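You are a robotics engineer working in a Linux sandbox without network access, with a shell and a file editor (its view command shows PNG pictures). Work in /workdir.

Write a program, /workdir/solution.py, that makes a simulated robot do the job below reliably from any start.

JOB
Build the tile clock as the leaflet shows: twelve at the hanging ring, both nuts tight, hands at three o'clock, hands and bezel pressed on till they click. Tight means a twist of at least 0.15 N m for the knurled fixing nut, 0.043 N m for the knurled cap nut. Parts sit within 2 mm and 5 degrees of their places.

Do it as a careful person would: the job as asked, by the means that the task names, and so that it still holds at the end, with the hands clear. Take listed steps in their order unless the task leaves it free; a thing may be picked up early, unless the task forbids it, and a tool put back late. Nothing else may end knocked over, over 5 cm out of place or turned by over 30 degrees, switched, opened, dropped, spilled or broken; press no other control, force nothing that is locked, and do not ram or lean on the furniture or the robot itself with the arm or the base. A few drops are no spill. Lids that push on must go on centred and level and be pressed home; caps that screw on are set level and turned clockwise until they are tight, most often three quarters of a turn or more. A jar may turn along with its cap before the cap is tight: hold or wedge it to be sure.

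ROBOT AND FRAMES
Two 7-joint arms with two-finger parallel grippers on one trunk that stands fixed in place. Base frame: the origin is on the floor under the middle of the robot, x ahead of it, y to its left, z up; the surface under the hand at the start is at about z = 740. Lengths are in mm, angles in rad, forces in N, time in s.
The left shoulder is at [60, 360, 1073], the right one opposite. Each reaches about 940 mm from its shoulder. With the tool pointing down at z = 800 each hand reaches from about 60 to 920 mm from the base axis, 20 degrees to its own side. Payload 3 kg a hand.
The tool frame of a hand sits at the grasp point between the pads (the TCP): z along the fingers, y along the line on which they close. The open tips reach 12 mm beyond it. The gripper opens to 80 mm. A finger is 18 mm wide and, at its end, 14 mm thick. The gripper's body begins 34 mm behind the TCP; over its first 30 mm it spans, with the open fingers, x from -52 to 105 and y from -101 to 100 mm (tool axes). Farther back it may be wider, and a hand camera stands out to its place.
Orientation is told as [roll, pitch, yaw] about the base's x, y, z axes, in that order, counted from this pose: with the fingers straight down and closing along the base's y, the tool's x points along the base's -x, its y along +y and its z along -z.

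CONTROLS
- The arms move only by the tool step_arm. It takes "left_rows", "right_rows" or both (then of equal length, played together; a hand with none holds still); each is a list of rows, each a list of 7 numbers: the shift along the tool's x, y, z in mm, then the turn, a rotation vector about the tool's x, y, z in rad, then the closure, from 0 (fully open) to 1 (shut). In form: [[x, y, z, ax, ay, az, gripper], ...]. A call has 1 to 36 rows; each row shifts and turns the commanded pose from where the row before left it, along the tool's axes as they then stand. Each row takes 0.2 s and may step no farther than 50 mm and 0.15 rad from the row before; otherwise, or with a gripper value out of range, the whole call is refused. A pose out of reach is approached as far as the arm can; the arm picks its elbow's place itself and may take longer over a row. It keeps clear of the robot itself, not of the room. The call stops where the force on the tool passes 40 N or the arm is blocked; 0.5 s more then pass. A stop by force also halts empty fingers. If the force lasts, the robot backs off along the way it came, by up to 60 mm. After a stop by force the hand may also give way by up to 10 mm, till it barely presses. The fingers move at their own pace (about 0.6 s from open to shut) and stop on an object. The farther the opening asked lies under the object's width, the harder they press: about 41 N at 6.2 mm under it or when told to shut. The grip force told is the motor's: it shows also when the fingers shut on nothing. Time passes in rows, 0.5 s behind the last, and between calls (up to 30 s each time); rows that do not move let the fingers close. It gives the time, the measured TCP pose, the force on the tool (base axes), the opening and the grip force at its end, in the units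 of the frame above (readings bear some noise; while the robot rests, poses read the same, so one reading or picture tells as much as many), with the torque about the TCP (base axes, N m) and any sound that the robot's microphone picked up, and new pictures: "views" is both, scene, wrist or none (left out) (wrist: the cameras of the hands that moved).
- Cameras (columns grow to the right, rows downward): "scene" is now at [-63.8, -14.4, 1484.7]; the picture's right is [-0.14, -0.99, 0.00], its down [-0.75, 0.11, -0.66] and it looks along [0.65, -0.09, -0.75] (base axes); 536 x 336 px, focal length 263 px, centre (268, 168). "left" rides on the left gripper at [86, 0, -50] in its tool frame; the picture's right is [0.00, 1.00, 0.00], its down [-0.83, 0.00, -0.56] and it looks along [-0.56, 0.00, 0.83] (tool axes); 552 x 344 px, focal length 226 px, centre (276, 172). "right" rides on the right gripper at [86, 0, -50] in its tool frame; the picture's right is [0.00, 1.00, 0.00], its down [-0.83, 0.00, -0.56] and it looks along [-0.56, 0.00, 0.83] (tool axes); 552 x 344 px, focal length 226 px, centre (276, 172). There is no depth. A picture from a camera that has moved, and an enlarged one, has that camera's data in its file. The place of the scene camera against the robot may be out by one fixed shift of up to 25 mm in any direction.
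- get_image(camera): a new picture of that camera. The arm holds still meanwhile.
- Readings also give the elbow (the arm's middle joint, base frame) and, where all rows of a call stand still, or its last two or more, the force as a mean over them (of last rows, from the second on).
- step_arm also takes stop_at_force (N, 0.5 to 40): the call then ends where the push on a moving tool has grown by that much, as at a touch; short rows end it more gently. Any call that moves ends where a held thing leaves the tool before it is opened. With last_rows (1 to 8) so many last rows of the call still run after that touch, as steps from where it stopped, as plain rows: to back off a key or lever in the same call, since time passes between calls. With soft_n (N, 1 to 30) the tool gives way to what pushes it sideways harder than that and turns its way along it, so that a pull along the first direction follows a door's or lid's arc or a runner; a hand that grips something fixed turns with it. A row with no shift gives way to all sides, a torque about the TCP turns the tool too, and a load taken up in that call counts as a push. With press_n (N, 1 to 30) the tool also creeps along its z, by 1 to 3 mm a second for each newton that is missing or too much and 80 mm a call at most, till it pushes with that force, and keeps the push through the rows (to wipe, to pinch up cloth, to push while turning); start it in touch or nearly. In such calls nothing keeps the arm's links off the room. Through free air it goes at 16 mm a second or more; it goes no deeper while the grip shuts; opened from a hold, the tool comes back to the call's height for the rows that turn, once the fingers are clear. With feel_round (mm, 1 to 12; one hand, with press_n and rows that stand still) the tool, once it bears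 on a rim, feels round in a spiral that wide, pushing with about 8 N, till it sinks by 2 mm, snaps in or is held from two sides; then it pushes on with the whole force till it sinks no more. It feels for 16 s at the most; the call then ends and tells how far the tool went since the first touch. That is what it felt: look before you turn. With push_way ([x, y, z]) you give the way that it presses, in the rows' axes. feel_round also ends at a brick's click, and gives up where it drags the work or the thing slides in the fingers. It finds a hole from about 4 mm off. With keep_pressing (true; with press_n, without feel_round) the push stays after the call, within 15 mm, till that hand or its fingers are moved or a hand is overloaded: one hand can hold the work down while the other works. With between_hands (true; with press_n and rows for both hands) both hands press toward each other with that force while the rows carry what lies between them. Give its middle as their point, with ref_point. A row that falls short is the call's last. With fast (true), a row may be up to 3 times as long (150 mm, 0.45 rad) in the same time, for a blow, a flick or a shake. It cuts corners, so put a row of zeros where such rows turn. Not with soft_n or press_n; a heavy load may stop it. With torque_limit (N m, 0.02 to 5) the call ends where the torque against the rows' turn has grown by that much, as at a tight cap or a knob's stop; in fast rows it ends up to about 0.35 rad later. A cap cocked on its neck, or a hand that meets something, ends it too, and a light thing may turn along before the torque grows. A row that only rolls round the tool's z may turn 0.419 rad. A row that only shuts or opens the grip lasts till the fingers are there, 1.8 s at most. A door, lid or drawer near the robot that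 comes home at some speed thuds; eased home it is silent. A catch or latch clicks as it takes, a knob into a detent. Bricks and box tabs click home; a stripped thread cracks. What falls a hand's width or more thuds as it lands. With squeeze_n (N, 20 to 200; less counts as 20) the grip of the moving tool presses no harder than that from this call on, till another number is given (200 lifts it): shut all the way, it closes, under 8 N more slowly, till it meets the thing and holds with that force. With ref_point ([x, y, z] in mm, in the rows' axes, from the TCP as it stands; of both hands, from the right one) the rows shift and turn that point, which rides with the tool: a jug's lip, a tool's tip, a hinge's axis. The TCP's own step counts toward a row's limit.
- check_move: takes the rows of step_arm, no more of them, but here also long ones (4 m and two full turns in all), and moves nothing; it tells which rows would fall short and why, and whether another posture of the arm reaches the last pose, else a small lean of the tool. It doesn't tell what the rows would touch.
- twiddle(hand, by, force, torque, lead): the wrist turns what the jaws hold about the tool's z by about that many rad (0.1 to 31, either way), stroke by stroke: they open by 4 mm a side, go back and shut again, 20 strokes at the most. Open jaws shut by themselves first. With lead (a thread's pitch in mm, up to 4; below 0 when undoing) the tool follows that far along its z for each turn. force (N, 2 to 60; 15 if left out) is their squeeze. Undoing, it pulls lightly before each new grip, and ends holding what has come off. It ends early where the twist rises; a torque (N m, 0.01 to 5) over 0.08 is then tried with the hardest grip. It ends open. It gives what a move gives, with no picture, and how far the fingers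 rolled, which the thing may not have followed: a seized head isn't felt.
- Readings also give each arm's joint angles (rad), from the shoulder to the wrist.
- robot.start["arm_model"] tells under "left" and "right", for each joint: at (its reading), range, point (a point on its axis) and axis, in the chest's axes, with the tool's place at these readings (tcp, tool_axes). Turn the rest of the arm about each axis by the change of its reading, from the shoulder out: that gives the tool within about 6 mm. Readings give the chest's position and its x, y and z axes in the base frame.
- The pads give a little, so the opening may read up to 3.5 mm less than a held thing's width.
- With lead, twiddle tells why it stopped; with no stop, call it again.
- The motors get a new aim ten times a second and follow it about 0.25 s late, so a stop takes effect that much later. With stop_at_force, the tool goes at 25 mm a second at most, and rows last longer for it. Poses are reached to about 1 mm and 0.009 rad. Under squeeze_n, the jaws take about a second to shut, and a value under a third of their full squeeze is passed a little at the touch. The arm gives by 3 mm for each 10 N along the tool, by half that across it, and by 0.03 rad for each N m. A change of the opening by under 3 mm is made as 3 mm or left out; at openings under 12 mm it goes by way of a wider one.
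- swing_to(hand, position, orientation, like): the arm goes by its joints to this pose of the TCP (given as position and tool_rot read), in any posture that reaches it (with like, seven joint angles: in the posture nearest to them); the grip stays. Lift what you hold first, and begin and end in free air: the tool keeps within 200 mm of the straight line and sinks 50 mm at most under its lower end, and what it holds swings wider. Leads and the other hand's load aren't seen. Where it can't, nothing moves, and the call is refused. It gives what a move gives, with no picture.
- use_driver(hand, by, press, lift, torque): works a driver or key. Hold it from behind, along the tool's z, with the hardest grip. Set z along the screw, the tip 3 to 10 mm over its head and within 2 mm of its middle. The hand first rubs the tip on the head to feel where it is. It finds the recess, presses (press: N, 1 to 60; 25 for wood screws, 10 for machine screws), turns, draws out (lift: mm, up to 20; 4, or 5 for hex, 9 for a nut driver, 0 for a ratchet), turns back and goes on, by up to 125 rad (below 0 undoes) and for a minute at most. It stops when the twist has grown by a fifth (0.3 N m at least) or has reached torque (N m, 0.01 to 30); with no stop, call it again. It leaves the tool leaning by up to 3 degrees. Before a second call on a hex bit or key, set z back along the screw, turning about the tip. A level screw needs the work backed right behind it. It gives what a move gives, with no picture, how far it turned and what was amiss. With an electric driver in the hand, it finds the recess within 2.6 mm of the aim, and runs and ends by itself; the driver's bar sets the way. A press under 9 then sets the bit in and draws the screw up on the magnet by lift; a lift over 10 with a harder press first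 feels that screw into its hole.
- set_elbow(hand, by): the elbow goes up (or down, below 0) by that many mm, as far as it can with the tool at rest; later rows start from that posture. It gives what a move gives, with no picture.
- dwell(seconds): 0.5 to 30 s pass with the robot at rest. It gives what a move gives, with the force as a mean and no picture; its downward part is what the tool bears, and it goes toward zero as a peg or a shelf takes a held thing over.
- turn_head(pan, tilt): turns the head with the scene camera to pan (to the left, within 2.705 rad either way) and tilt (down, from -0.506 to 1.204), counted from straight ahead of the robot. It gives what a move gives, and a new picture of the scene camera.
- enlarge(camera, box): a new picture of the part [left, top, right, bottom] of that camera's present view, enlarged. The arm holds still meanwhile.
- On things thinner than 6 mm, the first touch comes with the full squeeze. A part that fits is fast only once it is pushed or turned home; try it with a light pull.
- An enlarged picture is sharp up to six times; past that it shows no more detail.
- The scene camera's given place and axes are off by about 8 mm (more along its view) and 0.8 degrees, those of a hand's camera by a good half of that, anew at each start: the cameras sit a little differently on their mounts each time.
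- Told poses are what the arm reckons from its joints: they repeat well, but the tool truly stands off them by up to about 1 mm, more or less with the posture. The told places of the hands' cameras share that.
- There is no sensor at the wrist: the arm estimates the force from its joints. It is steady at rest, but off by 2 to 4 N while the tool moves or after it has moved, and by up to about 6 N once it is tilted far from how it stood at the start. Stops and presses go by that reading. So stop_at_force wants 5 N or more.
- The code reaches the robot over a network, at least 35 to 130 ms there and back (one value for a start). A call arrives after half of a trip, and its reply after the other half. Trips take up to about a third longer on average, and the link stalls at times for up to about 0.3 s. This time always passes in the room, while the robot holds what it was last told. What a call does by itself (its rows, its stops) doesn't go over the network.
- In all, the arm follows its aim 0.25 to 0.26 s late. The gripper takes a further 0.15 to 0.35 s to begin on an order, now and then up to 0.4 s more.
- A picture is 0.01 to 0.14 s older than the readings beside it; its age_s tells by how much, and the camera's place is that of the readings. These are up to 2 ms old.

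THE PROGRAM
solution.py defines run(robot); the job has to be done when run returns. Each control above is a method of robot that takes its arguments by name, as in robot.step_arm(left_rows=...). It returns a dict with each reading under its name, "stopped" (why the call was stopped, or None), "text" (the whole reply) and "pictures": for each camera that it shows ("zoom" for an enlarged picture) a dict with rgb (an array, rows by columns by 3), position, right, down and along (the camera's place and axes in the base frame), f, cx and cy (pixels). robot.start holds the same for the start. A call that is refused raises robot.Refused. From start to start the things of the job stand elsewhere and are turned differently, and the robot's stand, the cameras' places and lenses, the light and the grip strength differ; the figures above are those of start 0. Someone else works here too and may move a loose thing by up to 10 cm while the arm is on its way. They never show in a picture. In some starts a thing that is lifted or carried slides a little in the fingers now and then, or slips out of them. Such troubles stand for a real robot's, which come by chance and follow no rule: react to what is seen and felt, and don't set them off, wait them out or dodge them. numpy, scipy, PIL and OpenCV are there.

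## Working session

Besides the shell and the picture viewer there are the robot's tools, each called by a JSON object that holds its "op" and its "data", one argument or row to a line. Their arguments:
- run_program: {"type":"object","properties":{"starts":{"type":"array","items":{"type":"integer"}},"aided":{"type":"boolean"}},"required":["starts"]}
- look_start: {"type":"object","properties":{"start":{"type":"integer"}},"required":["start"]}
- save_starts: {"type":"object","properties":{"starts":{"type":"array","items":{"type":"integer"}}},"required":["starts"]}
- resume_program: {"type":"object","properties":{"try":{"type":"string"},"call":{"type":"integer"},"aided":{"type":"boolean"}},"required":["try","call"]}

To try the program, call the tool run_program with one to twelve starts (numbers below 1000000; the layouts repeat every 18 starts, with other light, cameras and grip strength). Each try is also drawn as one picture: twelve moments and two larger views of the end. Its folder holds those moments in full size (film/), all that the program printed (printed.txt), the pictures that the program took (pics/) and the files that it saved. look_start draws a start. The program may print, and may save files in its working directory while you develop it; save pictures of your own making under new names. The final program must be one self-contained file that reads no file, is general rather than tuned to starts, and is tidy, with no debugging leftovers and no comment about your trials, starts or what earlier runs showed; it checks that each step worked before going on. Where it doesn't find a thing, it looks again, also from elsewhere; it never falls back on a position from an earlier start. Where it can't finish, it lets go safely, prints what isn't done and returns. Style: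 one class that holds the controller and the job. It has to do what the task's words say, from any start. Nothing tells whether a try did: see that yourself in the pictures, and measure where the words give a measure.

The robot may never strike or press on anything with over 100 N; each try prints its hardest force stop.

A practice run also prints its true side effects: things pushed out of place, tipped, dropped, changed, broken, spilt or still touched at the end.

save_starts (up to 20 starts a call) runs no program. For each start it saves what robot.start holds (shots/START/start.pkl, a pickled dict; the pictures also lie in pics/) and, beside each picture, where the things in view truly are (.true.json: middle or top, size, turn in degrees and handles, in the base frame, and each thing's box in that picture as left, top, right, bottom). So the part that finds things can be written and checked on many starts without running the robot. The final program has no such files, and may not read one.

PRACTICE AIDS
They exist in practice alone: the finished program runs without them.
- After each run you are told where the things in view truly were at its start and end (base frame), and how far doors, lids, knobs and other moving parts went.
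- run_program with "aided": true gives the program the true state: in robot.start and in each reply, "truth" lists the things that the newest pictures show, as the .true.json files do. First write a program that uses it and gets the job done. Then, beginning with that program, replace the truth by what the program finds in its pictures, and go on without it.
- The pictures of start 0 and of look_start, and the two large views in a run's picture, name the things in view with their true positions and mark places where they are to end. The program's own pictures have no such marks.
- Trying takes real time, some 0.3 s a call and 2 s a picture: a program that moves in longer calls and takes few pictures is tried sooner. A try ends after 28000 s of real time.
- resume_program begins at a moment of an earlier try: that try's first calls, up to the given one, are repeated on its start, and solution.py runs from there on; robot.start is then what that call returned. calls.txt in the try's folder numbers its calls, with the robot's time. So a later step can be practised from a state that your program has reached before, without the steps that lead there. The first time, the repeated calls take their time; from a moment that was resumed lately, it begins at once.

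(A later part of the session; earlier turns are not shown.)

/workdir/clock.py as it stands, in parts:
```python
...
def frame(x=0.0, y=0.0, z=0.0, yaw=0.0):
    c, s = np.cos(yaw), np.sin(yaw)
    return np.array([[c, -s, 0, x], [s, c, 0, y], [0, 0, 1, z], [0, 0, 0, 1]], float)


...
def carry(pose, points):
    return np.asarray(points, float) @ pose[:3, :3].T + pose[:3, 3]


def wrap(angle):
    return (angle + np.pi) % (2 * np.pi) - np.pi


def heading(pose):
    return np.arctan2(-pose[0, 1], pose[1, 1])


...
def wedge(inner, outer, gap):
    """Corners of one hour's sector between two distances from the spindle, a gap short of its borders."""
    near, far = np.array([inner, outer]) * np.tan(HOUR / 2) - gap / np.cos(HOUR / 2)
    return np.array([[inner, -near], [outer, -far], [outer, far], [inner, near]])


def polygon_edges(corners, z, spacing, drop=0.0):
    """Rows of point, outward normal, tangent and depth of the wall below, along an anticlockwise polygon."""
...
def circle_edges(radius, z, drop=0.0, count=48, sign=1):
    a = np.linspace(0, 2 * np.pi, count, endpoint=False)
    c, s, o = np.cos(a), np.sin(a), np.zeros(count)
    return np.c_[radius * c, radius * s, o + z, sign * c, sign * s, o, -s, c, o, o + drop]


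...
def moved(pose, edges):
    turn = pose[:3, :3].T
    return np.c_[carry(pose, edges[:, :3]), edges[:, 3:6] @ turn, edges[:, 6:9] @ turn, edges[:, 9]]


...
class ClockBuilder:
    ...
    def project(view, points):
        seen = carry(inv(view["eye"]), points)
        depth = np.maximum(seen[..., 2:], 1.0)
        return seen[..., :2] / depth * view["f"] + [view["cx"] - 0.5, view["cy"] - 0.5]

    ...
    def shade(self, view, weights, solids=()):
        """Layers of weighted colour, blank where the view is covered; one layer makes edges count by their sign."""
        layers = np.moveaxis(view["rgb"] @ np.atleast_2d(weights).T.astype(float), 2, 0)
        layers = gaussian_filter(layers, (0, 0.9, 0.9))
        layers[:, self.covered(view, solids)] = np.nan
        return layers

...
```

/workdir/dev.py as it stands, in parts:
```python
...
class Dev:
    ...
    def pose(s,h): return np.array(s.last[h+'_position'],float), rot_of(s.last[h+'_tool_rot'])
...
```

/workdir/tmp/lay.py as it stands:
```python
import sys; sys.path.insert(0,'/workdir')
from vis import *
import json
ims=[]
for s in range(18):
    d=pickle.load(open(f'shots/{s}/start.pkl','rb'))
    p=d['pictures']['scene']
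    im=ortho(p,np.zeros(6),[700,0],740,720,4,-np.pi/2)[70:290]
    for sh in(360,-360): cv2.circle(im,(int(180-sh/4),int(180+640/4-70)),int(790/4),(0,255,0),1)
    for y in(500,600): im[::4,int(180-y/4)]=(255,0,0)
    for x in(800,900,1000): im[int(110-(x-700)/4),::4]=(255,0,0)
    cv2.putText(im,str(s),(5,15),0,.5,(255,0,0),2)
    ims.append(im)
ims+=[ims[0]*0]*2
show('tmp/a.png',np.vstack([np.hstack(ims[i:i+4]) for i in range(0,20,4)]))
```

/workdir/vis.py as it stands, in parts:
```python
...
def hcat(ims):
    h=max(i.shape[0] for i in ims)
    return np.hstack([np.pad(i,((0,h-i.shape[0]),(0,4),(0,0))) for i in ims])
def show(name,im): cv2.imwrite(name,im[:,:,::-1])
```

View /workdir/tmp/a.png

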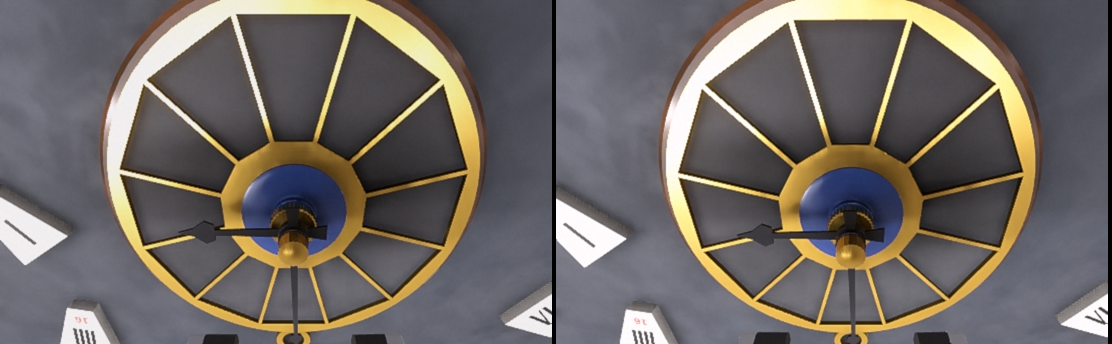

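View /workdir/tmp/mont0.png

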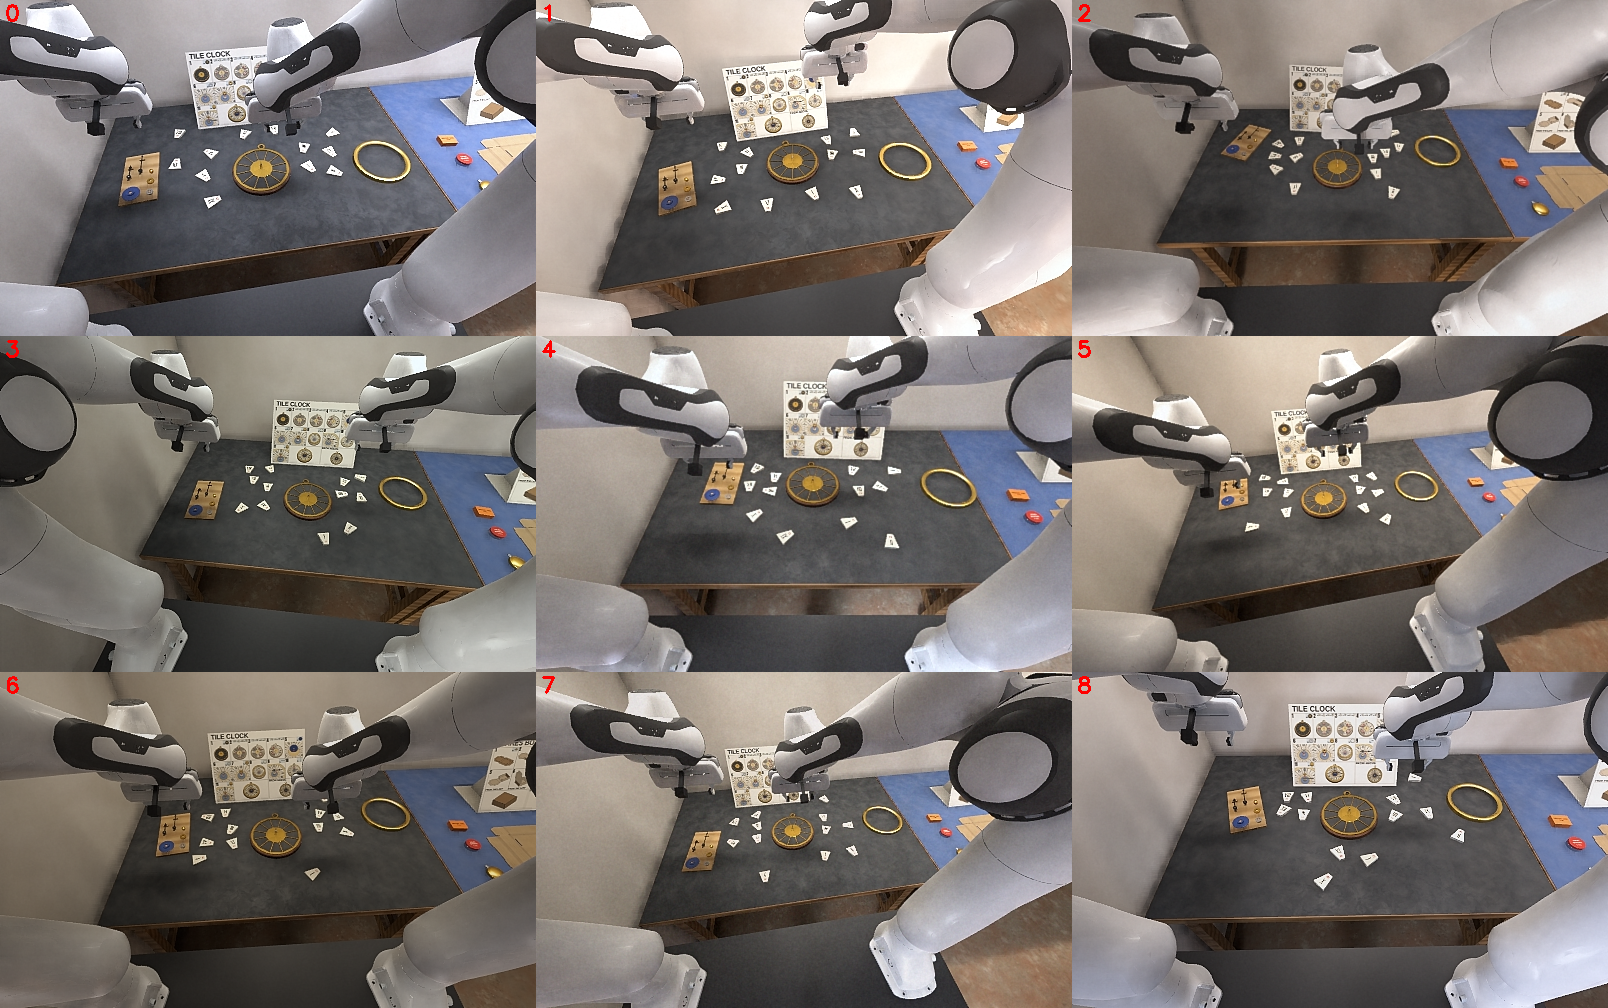

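```bash
cd /workdir; python3 tmp/lay.py; cp tmp/a.png tmp/lay.png; python3 - <<'E'
import sys; sys.path.insert(0,'/workdir')
from vis import *
S=[]
for s in (0,3,6):
    V,T=pickle.load(open(f'runs/008_start{s}/views.pkl','rb'))
    print([v['tag'] for v in V])
    sv=[v for v in V if v['tag']=='survey']
    for v in sv: print(v['hand'],v['tool'][:3,3],v['f'])
    S.append(hcat([cv2.resize(v['rgb'],(400,250),interpolation=cv2.INTER_AREA) for v in sv]))
show('tmp/b.png',np.vstack(S))
E
```

```text
['survey', 'survey', 'hour three tile', 'hour six tile', 'hour eight tile', 'hour ten tile', 'hour eleven tile', 'hour twelve tile', 'survey', 'survey', 'hour one tile', 'hour two tile', 'hour four tile', 'hour five tile', 'hour seven tile', 'hour nine tile', 'calib', 'calib', 'calib', 'calib', 'calib', 'calib', 'calib', 'calib', 'calib', 'calib', 'calib', 'calib']
left [ 659.9  229.3 1080.2] 225.5
left [ 400.1  231.  1078.1] 225.5
right [ 660.4 -279.7 1080.2] 225.5
right [ 399.8 -280.5 1079.1] 225.5
['survey', 'survey', 'hour three tile', 'hour six tile', 'hour eight tile', 'hour ten tile', 'hour eleven tile', 'hour twelve tile', 'survey', 'survey', 'hour one tile', 'hour two tile', 'hour four tile', 'hour five tile', 'hour seven tile', 'hour nine tile', 'calib', 'calib', 'calib', 'calib', 'calib', 'calib', 'calib', 'calib', 'calib', 'calib', 'calib', 'calib']
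left [ 660.   230.1 1079.7] 225.5
left [ 400.9  229.3 1080.1] 225.5
right [ 660.2 -280.3 1079.9] 225.5
right [ 399.7 -278.8 1079.3] 225.5
['survey', 'survey', 'hour three tile', 'hour six tile', 'hour eight tile', 'hour ten tile', 'hour eleven tile', 'hour twelve tile', 'survey', 'survey', 'hour one tile', 'hour two tile', 'hour four tile', 'hour five tile', 'hour seven tile', 'hour nine tile', 'calib', 'calib', 'calib', 'calib', 'calib', 'calib', 'calib', 'calib', 'calib', 'calib', 'calib', 'calib']
left [ 659.8  229.4 1079.8] 225.5
left [ 400.   230.3 1079.5] 225.5
right [ 660.3 -280.1 1079.4] 225.5
right [ 399.8 -280.1 1079.2] 225.5
```

View /workdir/tmp/lay.png

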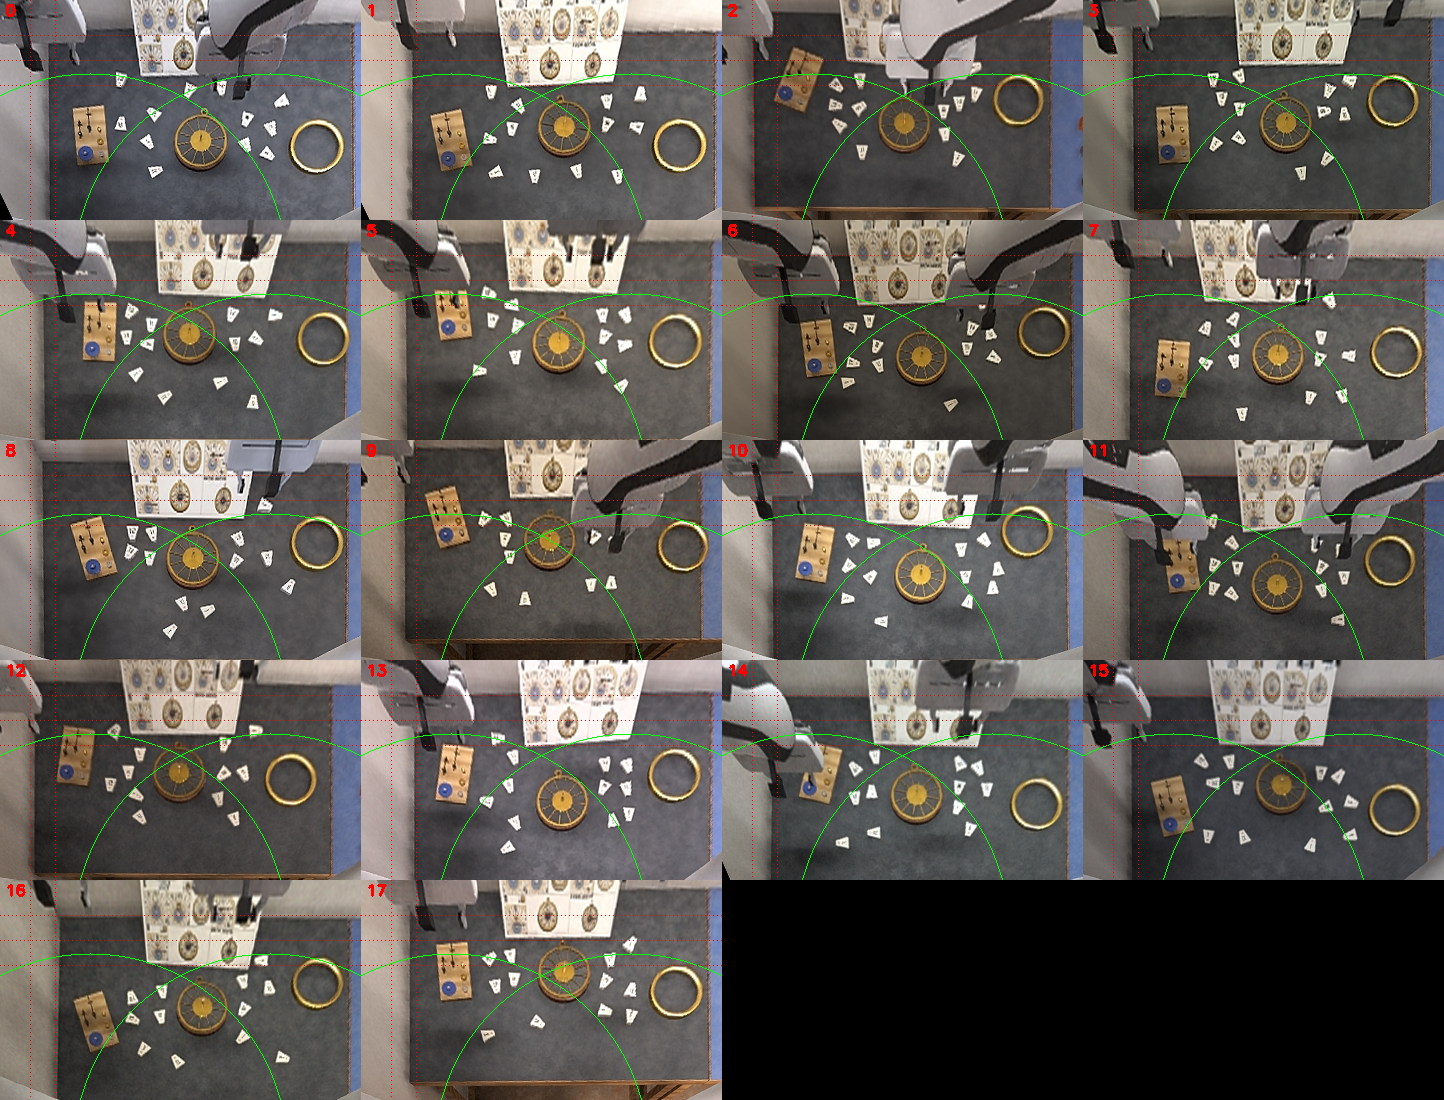

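View /workdir/tmp/b.png

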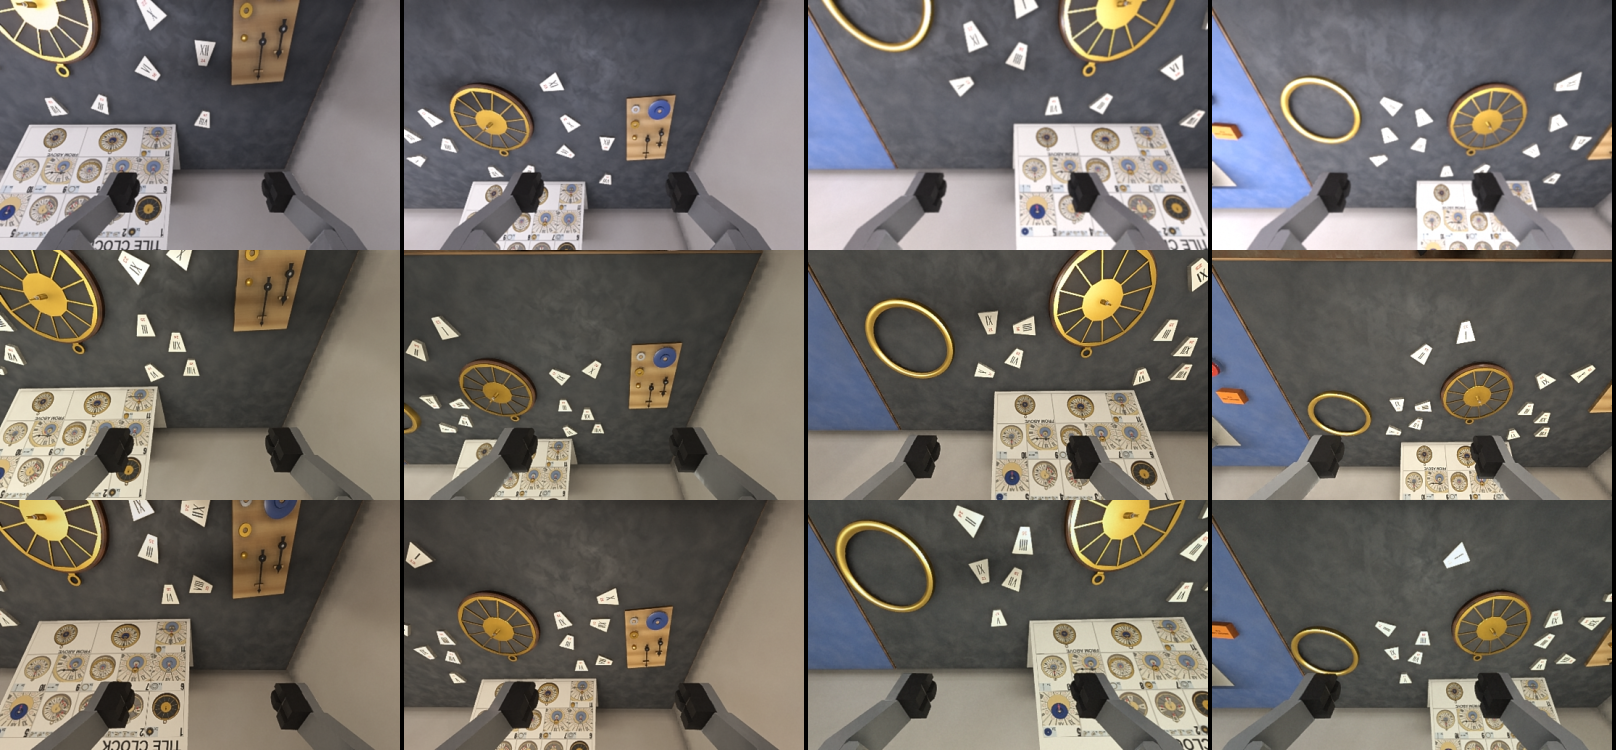

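```bash
cd /workdir; cp clock.py tmp/clock_v0.py; cat > tmp/s1.py <<'E'
import sys; sys.path.insert(0,'/workdir')
from exp import *
from vis import hcat,show
from scipy.ndimage import maximum_filter
import time
b=ClockBuilder.__new__(ClockBuilder)
GREY=(.33,.34,.33); BRASS=(.6,.4,0)
def plan_view(view,layers,pose,half,grain):
    x, y = np.meshgrid(*[np.arange(-h, h + grain / 2, grain) for h in half])
    uv = b.project(view, carry(pose, np.dstack([x, y, 0 * x])))
    return np.array([map_coordinates(l,[uv[...,1],uv[...,0]],order=1,cval=np.nan) for l in layers])
def search(view,shade,edges,pose,half,grain,yaws):
    size=int(np.linalg.norm(edges[:,:2],axis=1).max()/grain)+2
    half=(np.ceil(np.array(half)/grain)+size)*grain
    plan=plan_view(view,shade,pose@frame(z=np.mean(edges[:,2]-edges[:,9]/2)),half,grain)
    dy,dx=np.nan_to_num(np.gradient(plan,axis=(1,2)))
    power=1 if len(shade)==1 else 2
    field=np.sum((-dx-1j*dy)**power,0)/np.sum(dx*dx+dy*dy+16,0)**(power/2)
    field=cv2.GaussianBlur(np.dstack([field.real,field.imag]).astype(np.float32),(0,0),0.8)
    scores=[]
    for yaw in yaws:
        e=moved(frame(yaw=yaw),edges)
        n=(e[:,3]+1j*e[:,4])**power
        t=np.zeros((2*size+1,2*size+1,2),np.float32)
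        c,r=np.rint(e[:,:2]/grain).astype(int).T+size
        np.add.at(t,(r,c),np.c_[n.real,n.imag]/len(e))
        scores.append(cv2.matchTemplate(field,t,cv2.TM_CCORR))
    best=np.max(scores,0); which=np.argmax(scores,0)
    rows,cols=np.nonzero((best==maximum_filter(best,max(size,3)))&(best>0.2))
    out=[(best[r,c],pose@frame((c+size)*grain-half[0],(r+size)*grain-half[1],0,yaws[which[r,c]])) for r,c in zip(rows,cols)]
    return sorted(out,key=lambda o:-o[0])
TILE=wedge(40.1,89.9,1.72)-[65,0]
TE=polygon_edges(TILE,9.9,2,9.9)
RIM=circle_edges(99.35,.2,0,96)
RING=moved(frame(124.35,0,-12.9),np.vstack([circle_edges(13.65,0,0,32)[np.r_[0:11,22:32]],circle_edges(8.6,0,0,20,-1)]))
BEZ=np.vstack([circle_edges(86,10.6,0,72,-1),circle_edges(101.45,14.3,4,72)])
BRD=polygon_edges(np.array([(-27.5,-21.3),(195,-21.3),(195,101.8),(-27.5,101.8)]),10,5,10)
LINE=lambda L: polygon_edges(np.array([(0,L/2),(0,-L/2)]),0,8)[:int(L/8)]
if __name__=='__main__':
  for s in (0,3,6):
    V,T=pickle.load(open(f'runs/008_start{s}/views.pkl','rb'))
    tiles=np.array([t['centre'][:2]+[t['yaw']+90] for n,t in T.items() if 'tile' in n])
    c=T['round walnut clock case']; C=frame(*c['centre'][:2],764,np.radians(c['yaw']+90))@frame(-16)
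    print('==',s,C[:2,3],np.degrees(heading(C)))
    for v in V:
        if v['tag']!='survey': continue
        t=time.time()
        P=frame(620,0,740)
        R=search(v,b.shade(v,GREY),TE,P,(380,650),3,np.arange(36)*np.pi/18)
        o=[]
        for sc,p in R[:15]:
            d=np.linalg.norm(tiles[:,:2]-p[:2,3],axis=1); k=d.argmin()
            o.append(f'{sc:.2f}'+(f'({d[k]:.0f},{np.degrees(wrap(heading(p)-np.radians(tiles[k,2]))):.0f})' if d[k]<20 else '*'))
        print(' '.join(o),round(time.time()-t,1))
        f=lambda R:[(round(float(sc),2),int(p[0,3]),int(p[1,3]),int(np.degrees(heading(p)))) for sc,p in R[:2]]
        print('  case',f(search(v,b.shade(v,BRASS),np.vstack([RIM,RING,RING]),frame(620,0,764),(380,650),3,np.arange(90)*np.pi/45)),
          'bez',f(search(v,b.shade(v,BRASS),BEZ,P,(380,650),3,[0])),
          'brd',f(search(v,b.shade(v,(1,0,0)),BRD,P,(380,650),4,np.arange(-15,16)*np.pi/45)))
        print('  leaf',f(search(v,b.shade(v,GREY),LINE(432),frame(*(C[:2,3]+[230,0]),740),(120,200),4,np.arange(-10,11)*.035)),
         'wall',f(search(v,b.shade(v,GREY),LINE(400),frame(600,560,740,np.pi/2),(160,0),4,np.arange(-10,11)*.035)),round(time.time()-t,1))
E
python3 tmp/s1.py
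```

```text
== 0 [558.12 -75.05] -7.0
0.88(2,3) 0.86(3,-4) 0.86(1,1) 0.83(0,3) 0.82(2,-4) 0.68(2,-4) 0.68* 0.62* 0.62* 0.62* 0.61* 0.59* 0.59* 0.57* 0.57* 0.4
  case [(0.38, 560, -72, -3), (0.37, 920, -12, 132)] bez [(0.35, 566, -78, 0), (0.22, 929, -12, 0)] brd [(0.54, 520, 312, 4), (0.41, 916, -312, -44)]
  leaf [(0.92, 836, -59, 0), (0.23, 684, 84, -10)] wall [(0.55, 600, 548, 90)] 1.4
0.92(1,1) 0.91(5,4) 0.91(2,3) 0.90(4,6) 0.90(3,0) 0.89(3,1) 0.89(2,-4) 0.88(3,3) 0.88(4,-4) 0.75* 0.73* 0.69* 0.62* 0.62* 0.62(8,-9) 0.3
  case [(0.49, 560, -75, -12), (0.36, 602, 24, -56)] bez [(0.56, 566, -81, 0), (0.22, 794, 339, 0)] brd [(0.88, 520, 316, 4), (0.48, 852, 56, -4)]
  leaf [(0.57, 836, -59, 0)] wall [(0.86, 600, 552, 90)] 1.3
0.90(3,4) 0.90(1,3) 0.89(0,-4) 0.88(2,1) 0.88(3,1) 0.87(4,0) 0.85(0,3) 0.65* 0.65* 0.62* 0.61* 0.61* 0.57* 0.57* 0.57* 0.4
  case [(0.48, 560, -72, -12), (0.4, 716, 21, -108)] bez [(0.42, 542, -525, 0), (0.38, 566, -72, 0)] brd [(0.58, 960, -240, 4), (0.38, 876, 44, 48)]
  leaf [(0.95, 836, -51, 0)] wall [] 1.3
0.92(1,1) 0.92(3,-1) 0.92(3,1) 0.91(1,0) 0.91(1,3) 0.91(4,4) 0.91(2,1) 0.90(2,6) 0.90(2,-4) 0.89(1,-4) 0.88(0,3) 0.70(11,156) 0.65* 0.65* 0.56* 0.4
  case [(0.59, 536, -519, -152), (0.5, 560, -75, 0)] bez [(0.96, 539, -522, 0), (0.6, 566, -72, 0)] brd [(0.44, 852, -244, 0), (0.4, 996, -240, 4)]
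  leaf [(0.57, 832, -51, 0), (0.46, 824, -251, -8)] wall [] 1.3
== 3 [632.02 -83.84] 3.0000000000000004
0.87(2,5) 0.84(2,1) 0.83(7,2) 0.82(3,0) 0.81(5,1) 0.79(2,1) 0.71* 0.65* 0.62* 0.56* 0.54* 0.53* 0.52* 0.52* 0.51* 0.4
  case [(0.43, 629, -90, 8), (0.33, 968, -72, 132)] bez [(0.33, 638, -93, 0)] brd [(0.49, 516, 320, 4), (0.4, 936, -340, -44)]
  leaf [(0.93, 886, -115, 2)] wall [(0.55, 600, 552, 90)] 1.3
0.92(6,0) 0.91(1,1) 0.90(2,5) 0.89(1,0) 0.89(1,1) 0.89(4,2) 0.88(4,4) 0.88(2,1) 0.87(6,0) 0.87(1,-5) 0.87(4,-1) 0.83(7,6) 0.69* 0.68* 0.67* 0.3
  case [(0.46, 620, -78, 4), (0.37, 746, -321, 124)] bez [(0.37, 641, -93, 0), (0.24, 734, -513, 0)] brd [(0.84, 516, 324, 4), (0.44, 892, 0, -8)]
  leaf [(0.5, 886, -111, 2)] wall [(0.85, 600, 556, 90)] 1.3
0.89(11,0) 0.85(9,0) 0.85(10,0) 0.84(12,5) 0.82(7,4) 0.82(12,2) 0.81(11,1) 0.80(15,1) 0.59* 0.57* 0.54(10,1) 0.54* 0.52* 0.51* 0.50* 0.4
  case [(0.54, 737, -516, -3), (0.44, 638, -81, 0)] bez [(0.91, 740, -522, 0), (0.26, 644, -78, 0)] brd [(0.48, 920, -304, -4), (0.31, 976, 40, 36)]
  leaf [(0.89, 898, -103, 2)] wall [] 1.3
0.91(16,0) 0.91(13,4) 0.90(13,1) 0.88(14,-5) 0.88(16,0) 0.88(12,0) 0.88(15,2) 0.88(6,-1) 0.87(17,1) 0.86(10,-4) 0.83* 0.70* 0.60* 0.53* 0.52* 0.4
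  case [(0.49, 632, -90, 4), (0.42, 731, -516, 8)] bez [(0.74, 740, -522, 0), (0.28, 641, -87, 0)] brd [(0.48, 924, -116, 8), (0.47, 916, -300, -4)]
  leaf [(0.63, 898, -111, 2), (0.63, 906, -231, 4)] wall [] 1.3
== 6 [586.02 -60.16] -3.0000000000000004
0.83(1,0) 0.81(6,0) 0.78(3,-5) 0.64* 0.63* 0.63* 0.63* 0.59* 0.58(6,-5) 0.58* 0.57* 0.55* 0.55(6,2) 0.55* 0.54* 0.4
  case [(0.4, 578, -63, 0), (0.38, 695, 60, -87)] bez [(0.32, 587, -69, 0), (0.24, 911, 36, 0)] brd [(0.59, 560, 312, 8), (0.44, 904, -272, -44)]
  leaf [(0.87, 820, -12, 2)] wall [(0.52, 600, 556, 90)] 1.3
0.92(8,5) 0.89(8,2) 0.89(4,0) 0.88(8,-5) 0.88(1,1) 0.88(4,0) 0.87(4,-2) 0.85(8,3) 0.85(1,-5) 0.84(2,2) 0.81(11,-2) 0.73* 0.70* 0.67* 0.66* 0.3
  case [(0.5, 572, -54, -3), (0.34, 890, 21, 128)] bez [(0.3, 587, -69, 0)] brd [(0.8, 560, 312, 8), (0.47, 836, 104, -4)]
  leaf [(0.62, 820, -16, 0)] wall [(0.84, 600, 556, 90), (0.25, 600, 408, 94)] 1.2
0.88(6,5) 0.86(9,0) 0.82(6,-5) 0.80(6,2) 0.80(8,4) 0.80(6,3) 0.68(9,0) 0.67* 0.61* 0.57* 0.55* 0.55* 0.55* 0.54* 0.54* 0.3
  case [(0.54, 686, -555, -56), (0.43, 578, -57, -8)] bez [(0.91, 686, -558, 0), (0.31, 584, -57, 0)] brd [(0.46, 956, -180, 8), (0.33, 896, 148, 48)]
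  leaf [(0.92, 816, 0, 2)] wall [] 1.3
0.92(2,5) 0.90(4,4) 0.90(7,0) 0.89(5,2) 0.88(9,1) 0.88(4,5) 0.88(10,2) 0.87(6,0) 0.86(9,-2) 0.86(3,3) 0.85(9,5) 0.65* 0.62* 0.61* 0.60* 0.3
  case [(0.45, 680, -549, 28), (0.45, 569, -63, -3)] bez [(0.81, 686, -555, 0), (0.34, 584, -54, 0)] brd [(0.45, 988, -196, 11), (0.43, 844, -196, 4)]
  leaf [(0.65, 816, -4, 2)] wall [] 1.3
```

```bash
cd /workdir; cat > tmp/s2.py <<'E'
import sys; sys.path.insert(0,'/workdir'); sys.path.insert(0,'/workdir/tmp')
from s1 import *
NUMERALS=("XII","I","II","III","IIII","V","VI","VII","VIII","IX","X","XI")
STROKES={"I":(4.4,[(0,0,2.5)]),"V":(10.8,[(-3.4,0,2.5),(3.9,0,1.3)]),"X":(10.8,[(-3.4,3.4,2.5),(3.9,-3.9,1.3)])}
def ink(numeral,grain=.5):
    x,y=np.meshgrid(np.arange(-2,17+grain/2,grain)-7.5,np.arange(-15,15+grain/2,grain))
    left=sum(STROKES[c][0] for c in numeral)/2
    im=np.zeros(x.shape)
    down=(10.5-x)/21
    for c in numeral:
        w,strokes=STROKES[c]
        for top,foot,thick in strokes:
            im=np.maximum(im,np.abs(y-(left-w/2-top-(foot-top)*down))<thick/2)
        left-=w
    return gaussian_filter(im,1.2)
ims=[]
for s in (0,3,6):
    V,T=pickle.load(open(f'runs/008_start{s}/views.pkl','rb'))
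    for v in V:
        if 'tile' not in v['tag']: continue
        t=T[v['tag']]; P=frame(*t['centre'][:2],740,np.radians(t['yaw']+90))
        sh=b.shade(v,GREY)
        R=search(v,sh,TE,P,(20,20),2,np.arange(36)*np.pi/18)
        p,share,_=b.fit(v,sh,TE,R[0][1],np.array([5,5,.3,.005,.005,.1]),(4,2,1))
        face=plan_view(v,sh,p@frame(7.5,0,9.9),(9.5,15),.5)[0]
        sc=np.array([-np.corrcoef(face.ravel(),ink(n).ravel())[0,1] for n in NUMERALS])
        k=NUM[v['tag'].split()[1]]; o=np.argsort(-sc)
        print(s,NUMERALS[k],round(R[0][0],2),round(share,2),NUMERALS[o[0]],round(sc[o[0]],2),NUMERALS[o[1]],round(sc[o[1]],2))
        ims.append(np.vstack([np.nan_to_num(face).T[::-1,::-1],255-255*ink(NUMERALS[k]).T[::-1,::-1]]))
im=np.vstack([np.hstack(ims[i:i+12]) for i in (0,12,24)]).astype(np.uint8)
cv2.imwrite('tmp/a.png',cv2.resize(im,None,fx=2,fy=2))
E
python3 tmp/s2.py
```

```text
0 III 0.5 0.65 XII nan I nan
0 VI 0.88 0.59 XI -0.23 VI -0.24
0 VIII 0.85 0.62 VII 0.18 IX 0.16
0 X 0.83 0.38 V 0.74 II 0.6
0 XI 0.81 0.49 XI 0.94 VI 0.73
0 XII 0.84 0.72 XII 0.96 VII 0.75
0 I 0.84 0.7 V 0.61 II 0.52
0 II 0.83 0.56 IIII 0.25 V 0.14
0 IIII 0.85 0.57 III 0.48 XI 0.27
0 V 0.83 0.39 V 0.59 XI 0.52
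0 VII 0.85 0.62 III 0.29 IX 0.28
0 IX 0.83 0.39 V 0.45 IIII 0.42
3 III 0.83 0.68 IIII 0.45 II 0.43
3 VI 0.88 0.36 IIII 0.29 II 0.25
3 VIII 0.84 0.62 VIII 0.3 XI 0.21
3 X 0.81 0.59 X 0.6 I 0.42
3 XI 0.81 0.92 XI 0.97 VI 0.69
3 XII 0.84 0.62 IIII 0.47 VIII 0.35
3 I 0.79 0.6 II 0.54 X 0.51
3 II 0.76 1.0 II 0.97 V 0.66
3 IIII 0.81 0.64 V -0.03 I -0.11
3 V 0.87 0.59 VIII -0.1 VII -0.3
3 VII 0.82 0.56 VII 0.2 XII 0.18
3 IX 0.8 1.0 IX 0.97 III 0.57
6 III 0.84 0.62 III 0.82 VI 0.54
6 VI 0.82 0.62 IX 0.33 IIII 0.32
6 VIII 0.8 0.55 VIII 0.83 III 0.35
6 X 0.78 0.62 XI 0.31 VI 0.28
6 XI 0.78 0.39 III 0.59 VI 0.56
6 XII 0.78 0.85 XII 0.93 VII 0.71
6 I 0.82 0.99 I 0.98 III 0.48
6 II 0.8 0.91 II 0.98 V 0.68
6 IIII 0.78 0.62 VII 0.59 XII 0.55
6 V 0.85 0.62 III 0.25 IX 0.24
6 VII 0.84 0.57 VIII 0.27 VI 0.19
6 IX 0.8 0.69 IX 0.99 III 0.59
```

View /workdir/tmp/a.png

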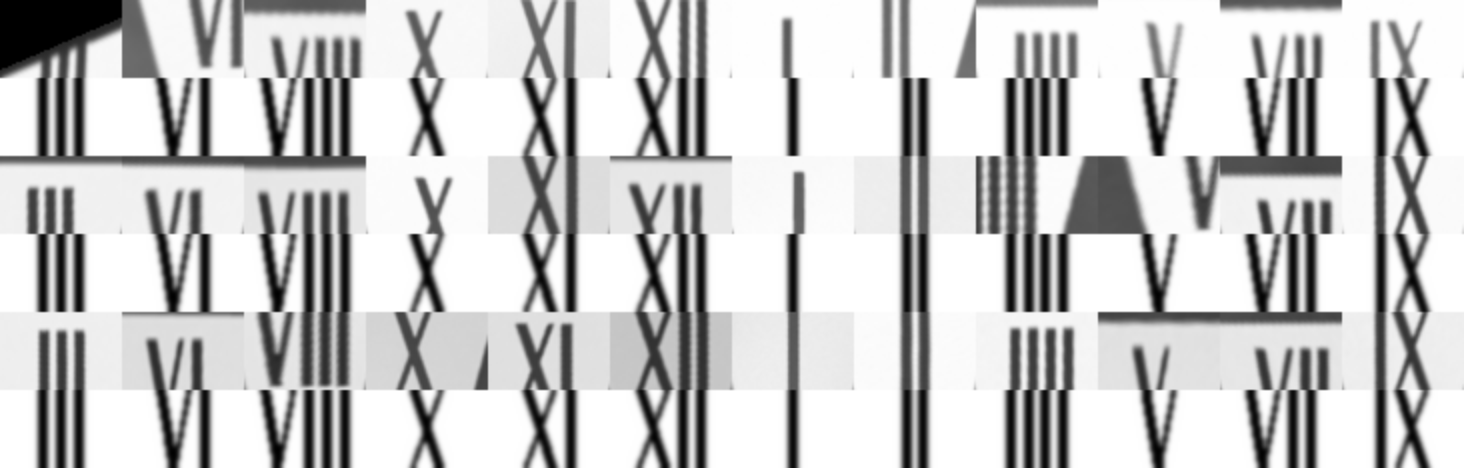

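```bash
cd /workdir; cat > tmp/s3.py <<'E'
import sys; sys.path.insert(0,'/workdir')
from vis import *
S=[]
for s in (0,3,6):
    V,T=pickle.load(open(f'runs/008_start{s}/views.pkl','rb'))
    S.append(hcat([cv2.resize(v['rgb'],(240,150),interpolation=cv2.INTER_AREA) for v in V if 'tile' in v['tag']][1::2]))
V=pickle.load(open('runs/009_start0/views.pkl','rb'))
if isinstance(V,tuple): V=V[0]
print(len(V))
S.append(hcat([cv2.resize(v['rgb'],(240,150),interpolation=cv2.INTER_AREA) for v in V[:6]]))
S.append(hcat([cv2.resize(v['rgb'],(240,150),interpolation=cv2.INTER_AREA) for v in V[-6:]]))
show('tmp/a.png',np.vstack(S))
E
python3 tmp/s3.py
```

```text
16
```

View /workdir/tmp/a.png

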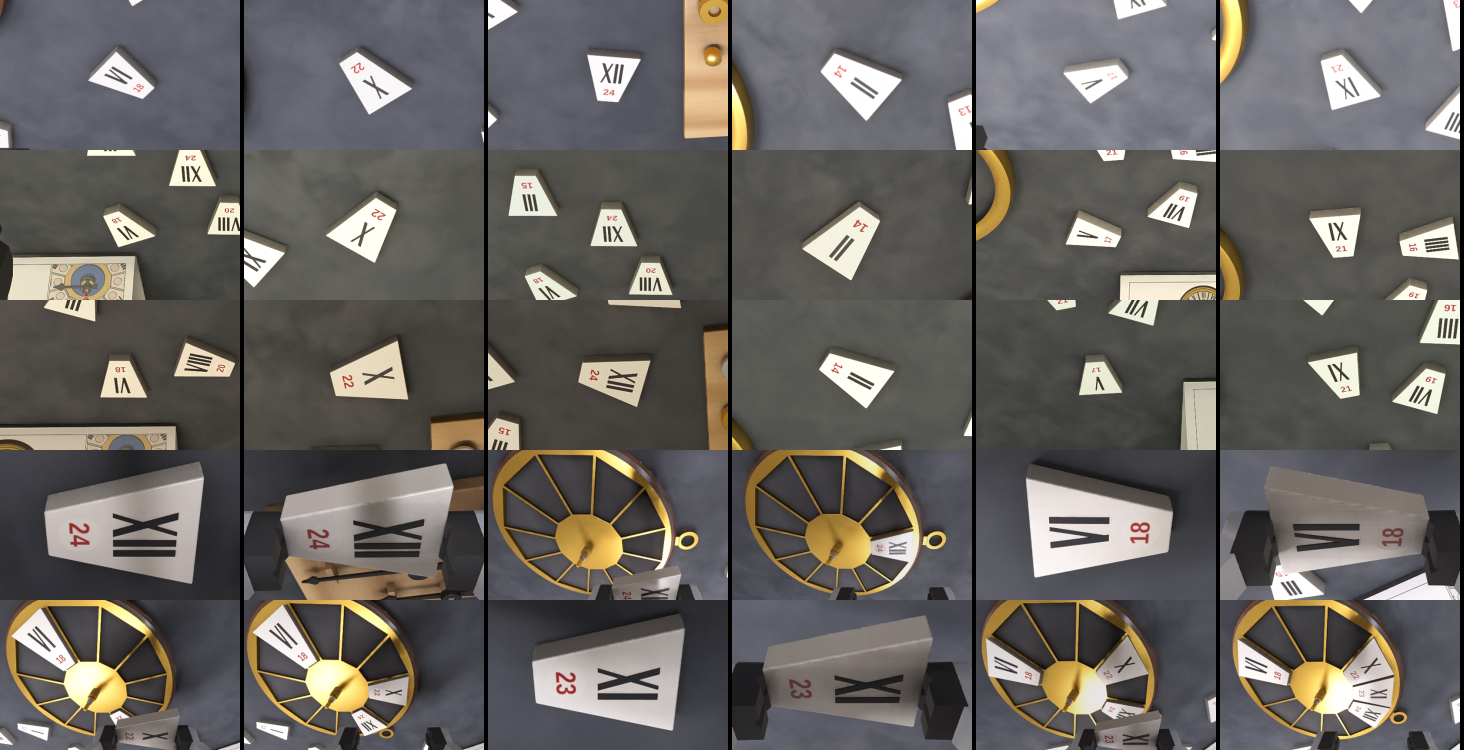

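```bash
cd /workdir; cat > tmp/s4.py <<'E'
import sys; sys.path.insert(0,'/workdir'); sys.path.insert(0,'/workdir/tmp')
from s1 import *
STROKES={"I":(4.4,[(0,0,2.5)]),"V":(10.8,[(-3.35,0,2.5),(3.95,0.6,1.3)]),"X":(10.8,[(-3.35,3.35,2.5),(3.95,-3.95,1.3)])}
def strokes(numeral):
    left=sum(STROKES[c][0] for c in numeral)/2; out=[]
    for c in numeral:
        w,ss=STROKES[c]; m=left-w/2
        for top,foot,t in ss: out.append(np.array([[-3,m-foot-t/2],[18,m-top-t/2],[18,m-top+t/2],[-3,m-foot+t/2]]))
        left-=w
    return out
V=pickle.load(open('runs/009_start0/views.pkl','rb'))
if isinstance(V,tuple): V=V[0]
_,T=pickle.load(open(f'runs/008_start0/views.pkl','rb'))
ims=[]
for k,(n,name) in enumerate([('XII','twelve'),('VI','six'),('X','ten'),('XI','eleven')]):
    v=V[4*k]; t=T[f'hour {name} tile']; P=frame(*t['centre'][:2],740,np.radians(t['yaw']+90))
    sh=b.shade(v,GREY)
    p,share,_=b.fit(v,sh,TE,P,np.array([5,5,2,.005,.005,.1]),(3,2,1,.6))
    print(n,u6(inv(P)@p),share)
    face=np.nan_to_num(plan_view(v,sh,p@frame(7.5,0,9.9),(13,14),.075)[0]).astype(np.uint8)
    im=cv2.cvtColor(face,cv2.COLOR_GRAY2BGR)
    for s in strokes(n):
        cv2.polylines(im,[np.rint(((s-[7.5,0])+[13,14])/.075*16).astype(np.int32)],True,(0,255,0),1,cv2.LINE_AA,4)
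    ims.append(im.transpose(1,0,2)[::-1,::-1])
cv2.imwrite('tmp/a.png',np.hstack(ims))
E
python3 tmp/s4.py
```

```text
XII [ 0.4  -0.7  -0.05  0.06 -0.02 -0.03] 1.0
VI [-0.53 -0.61 -0.24 -0.06 -0.03 -0.57] 1.0
X [-0.58  0.26 -0.02 -0.02  0.06  0.1 ] 1.0
XI [ 0.74 -0.04 -0.23  0.01 -0.   -0.25] 1.0
```

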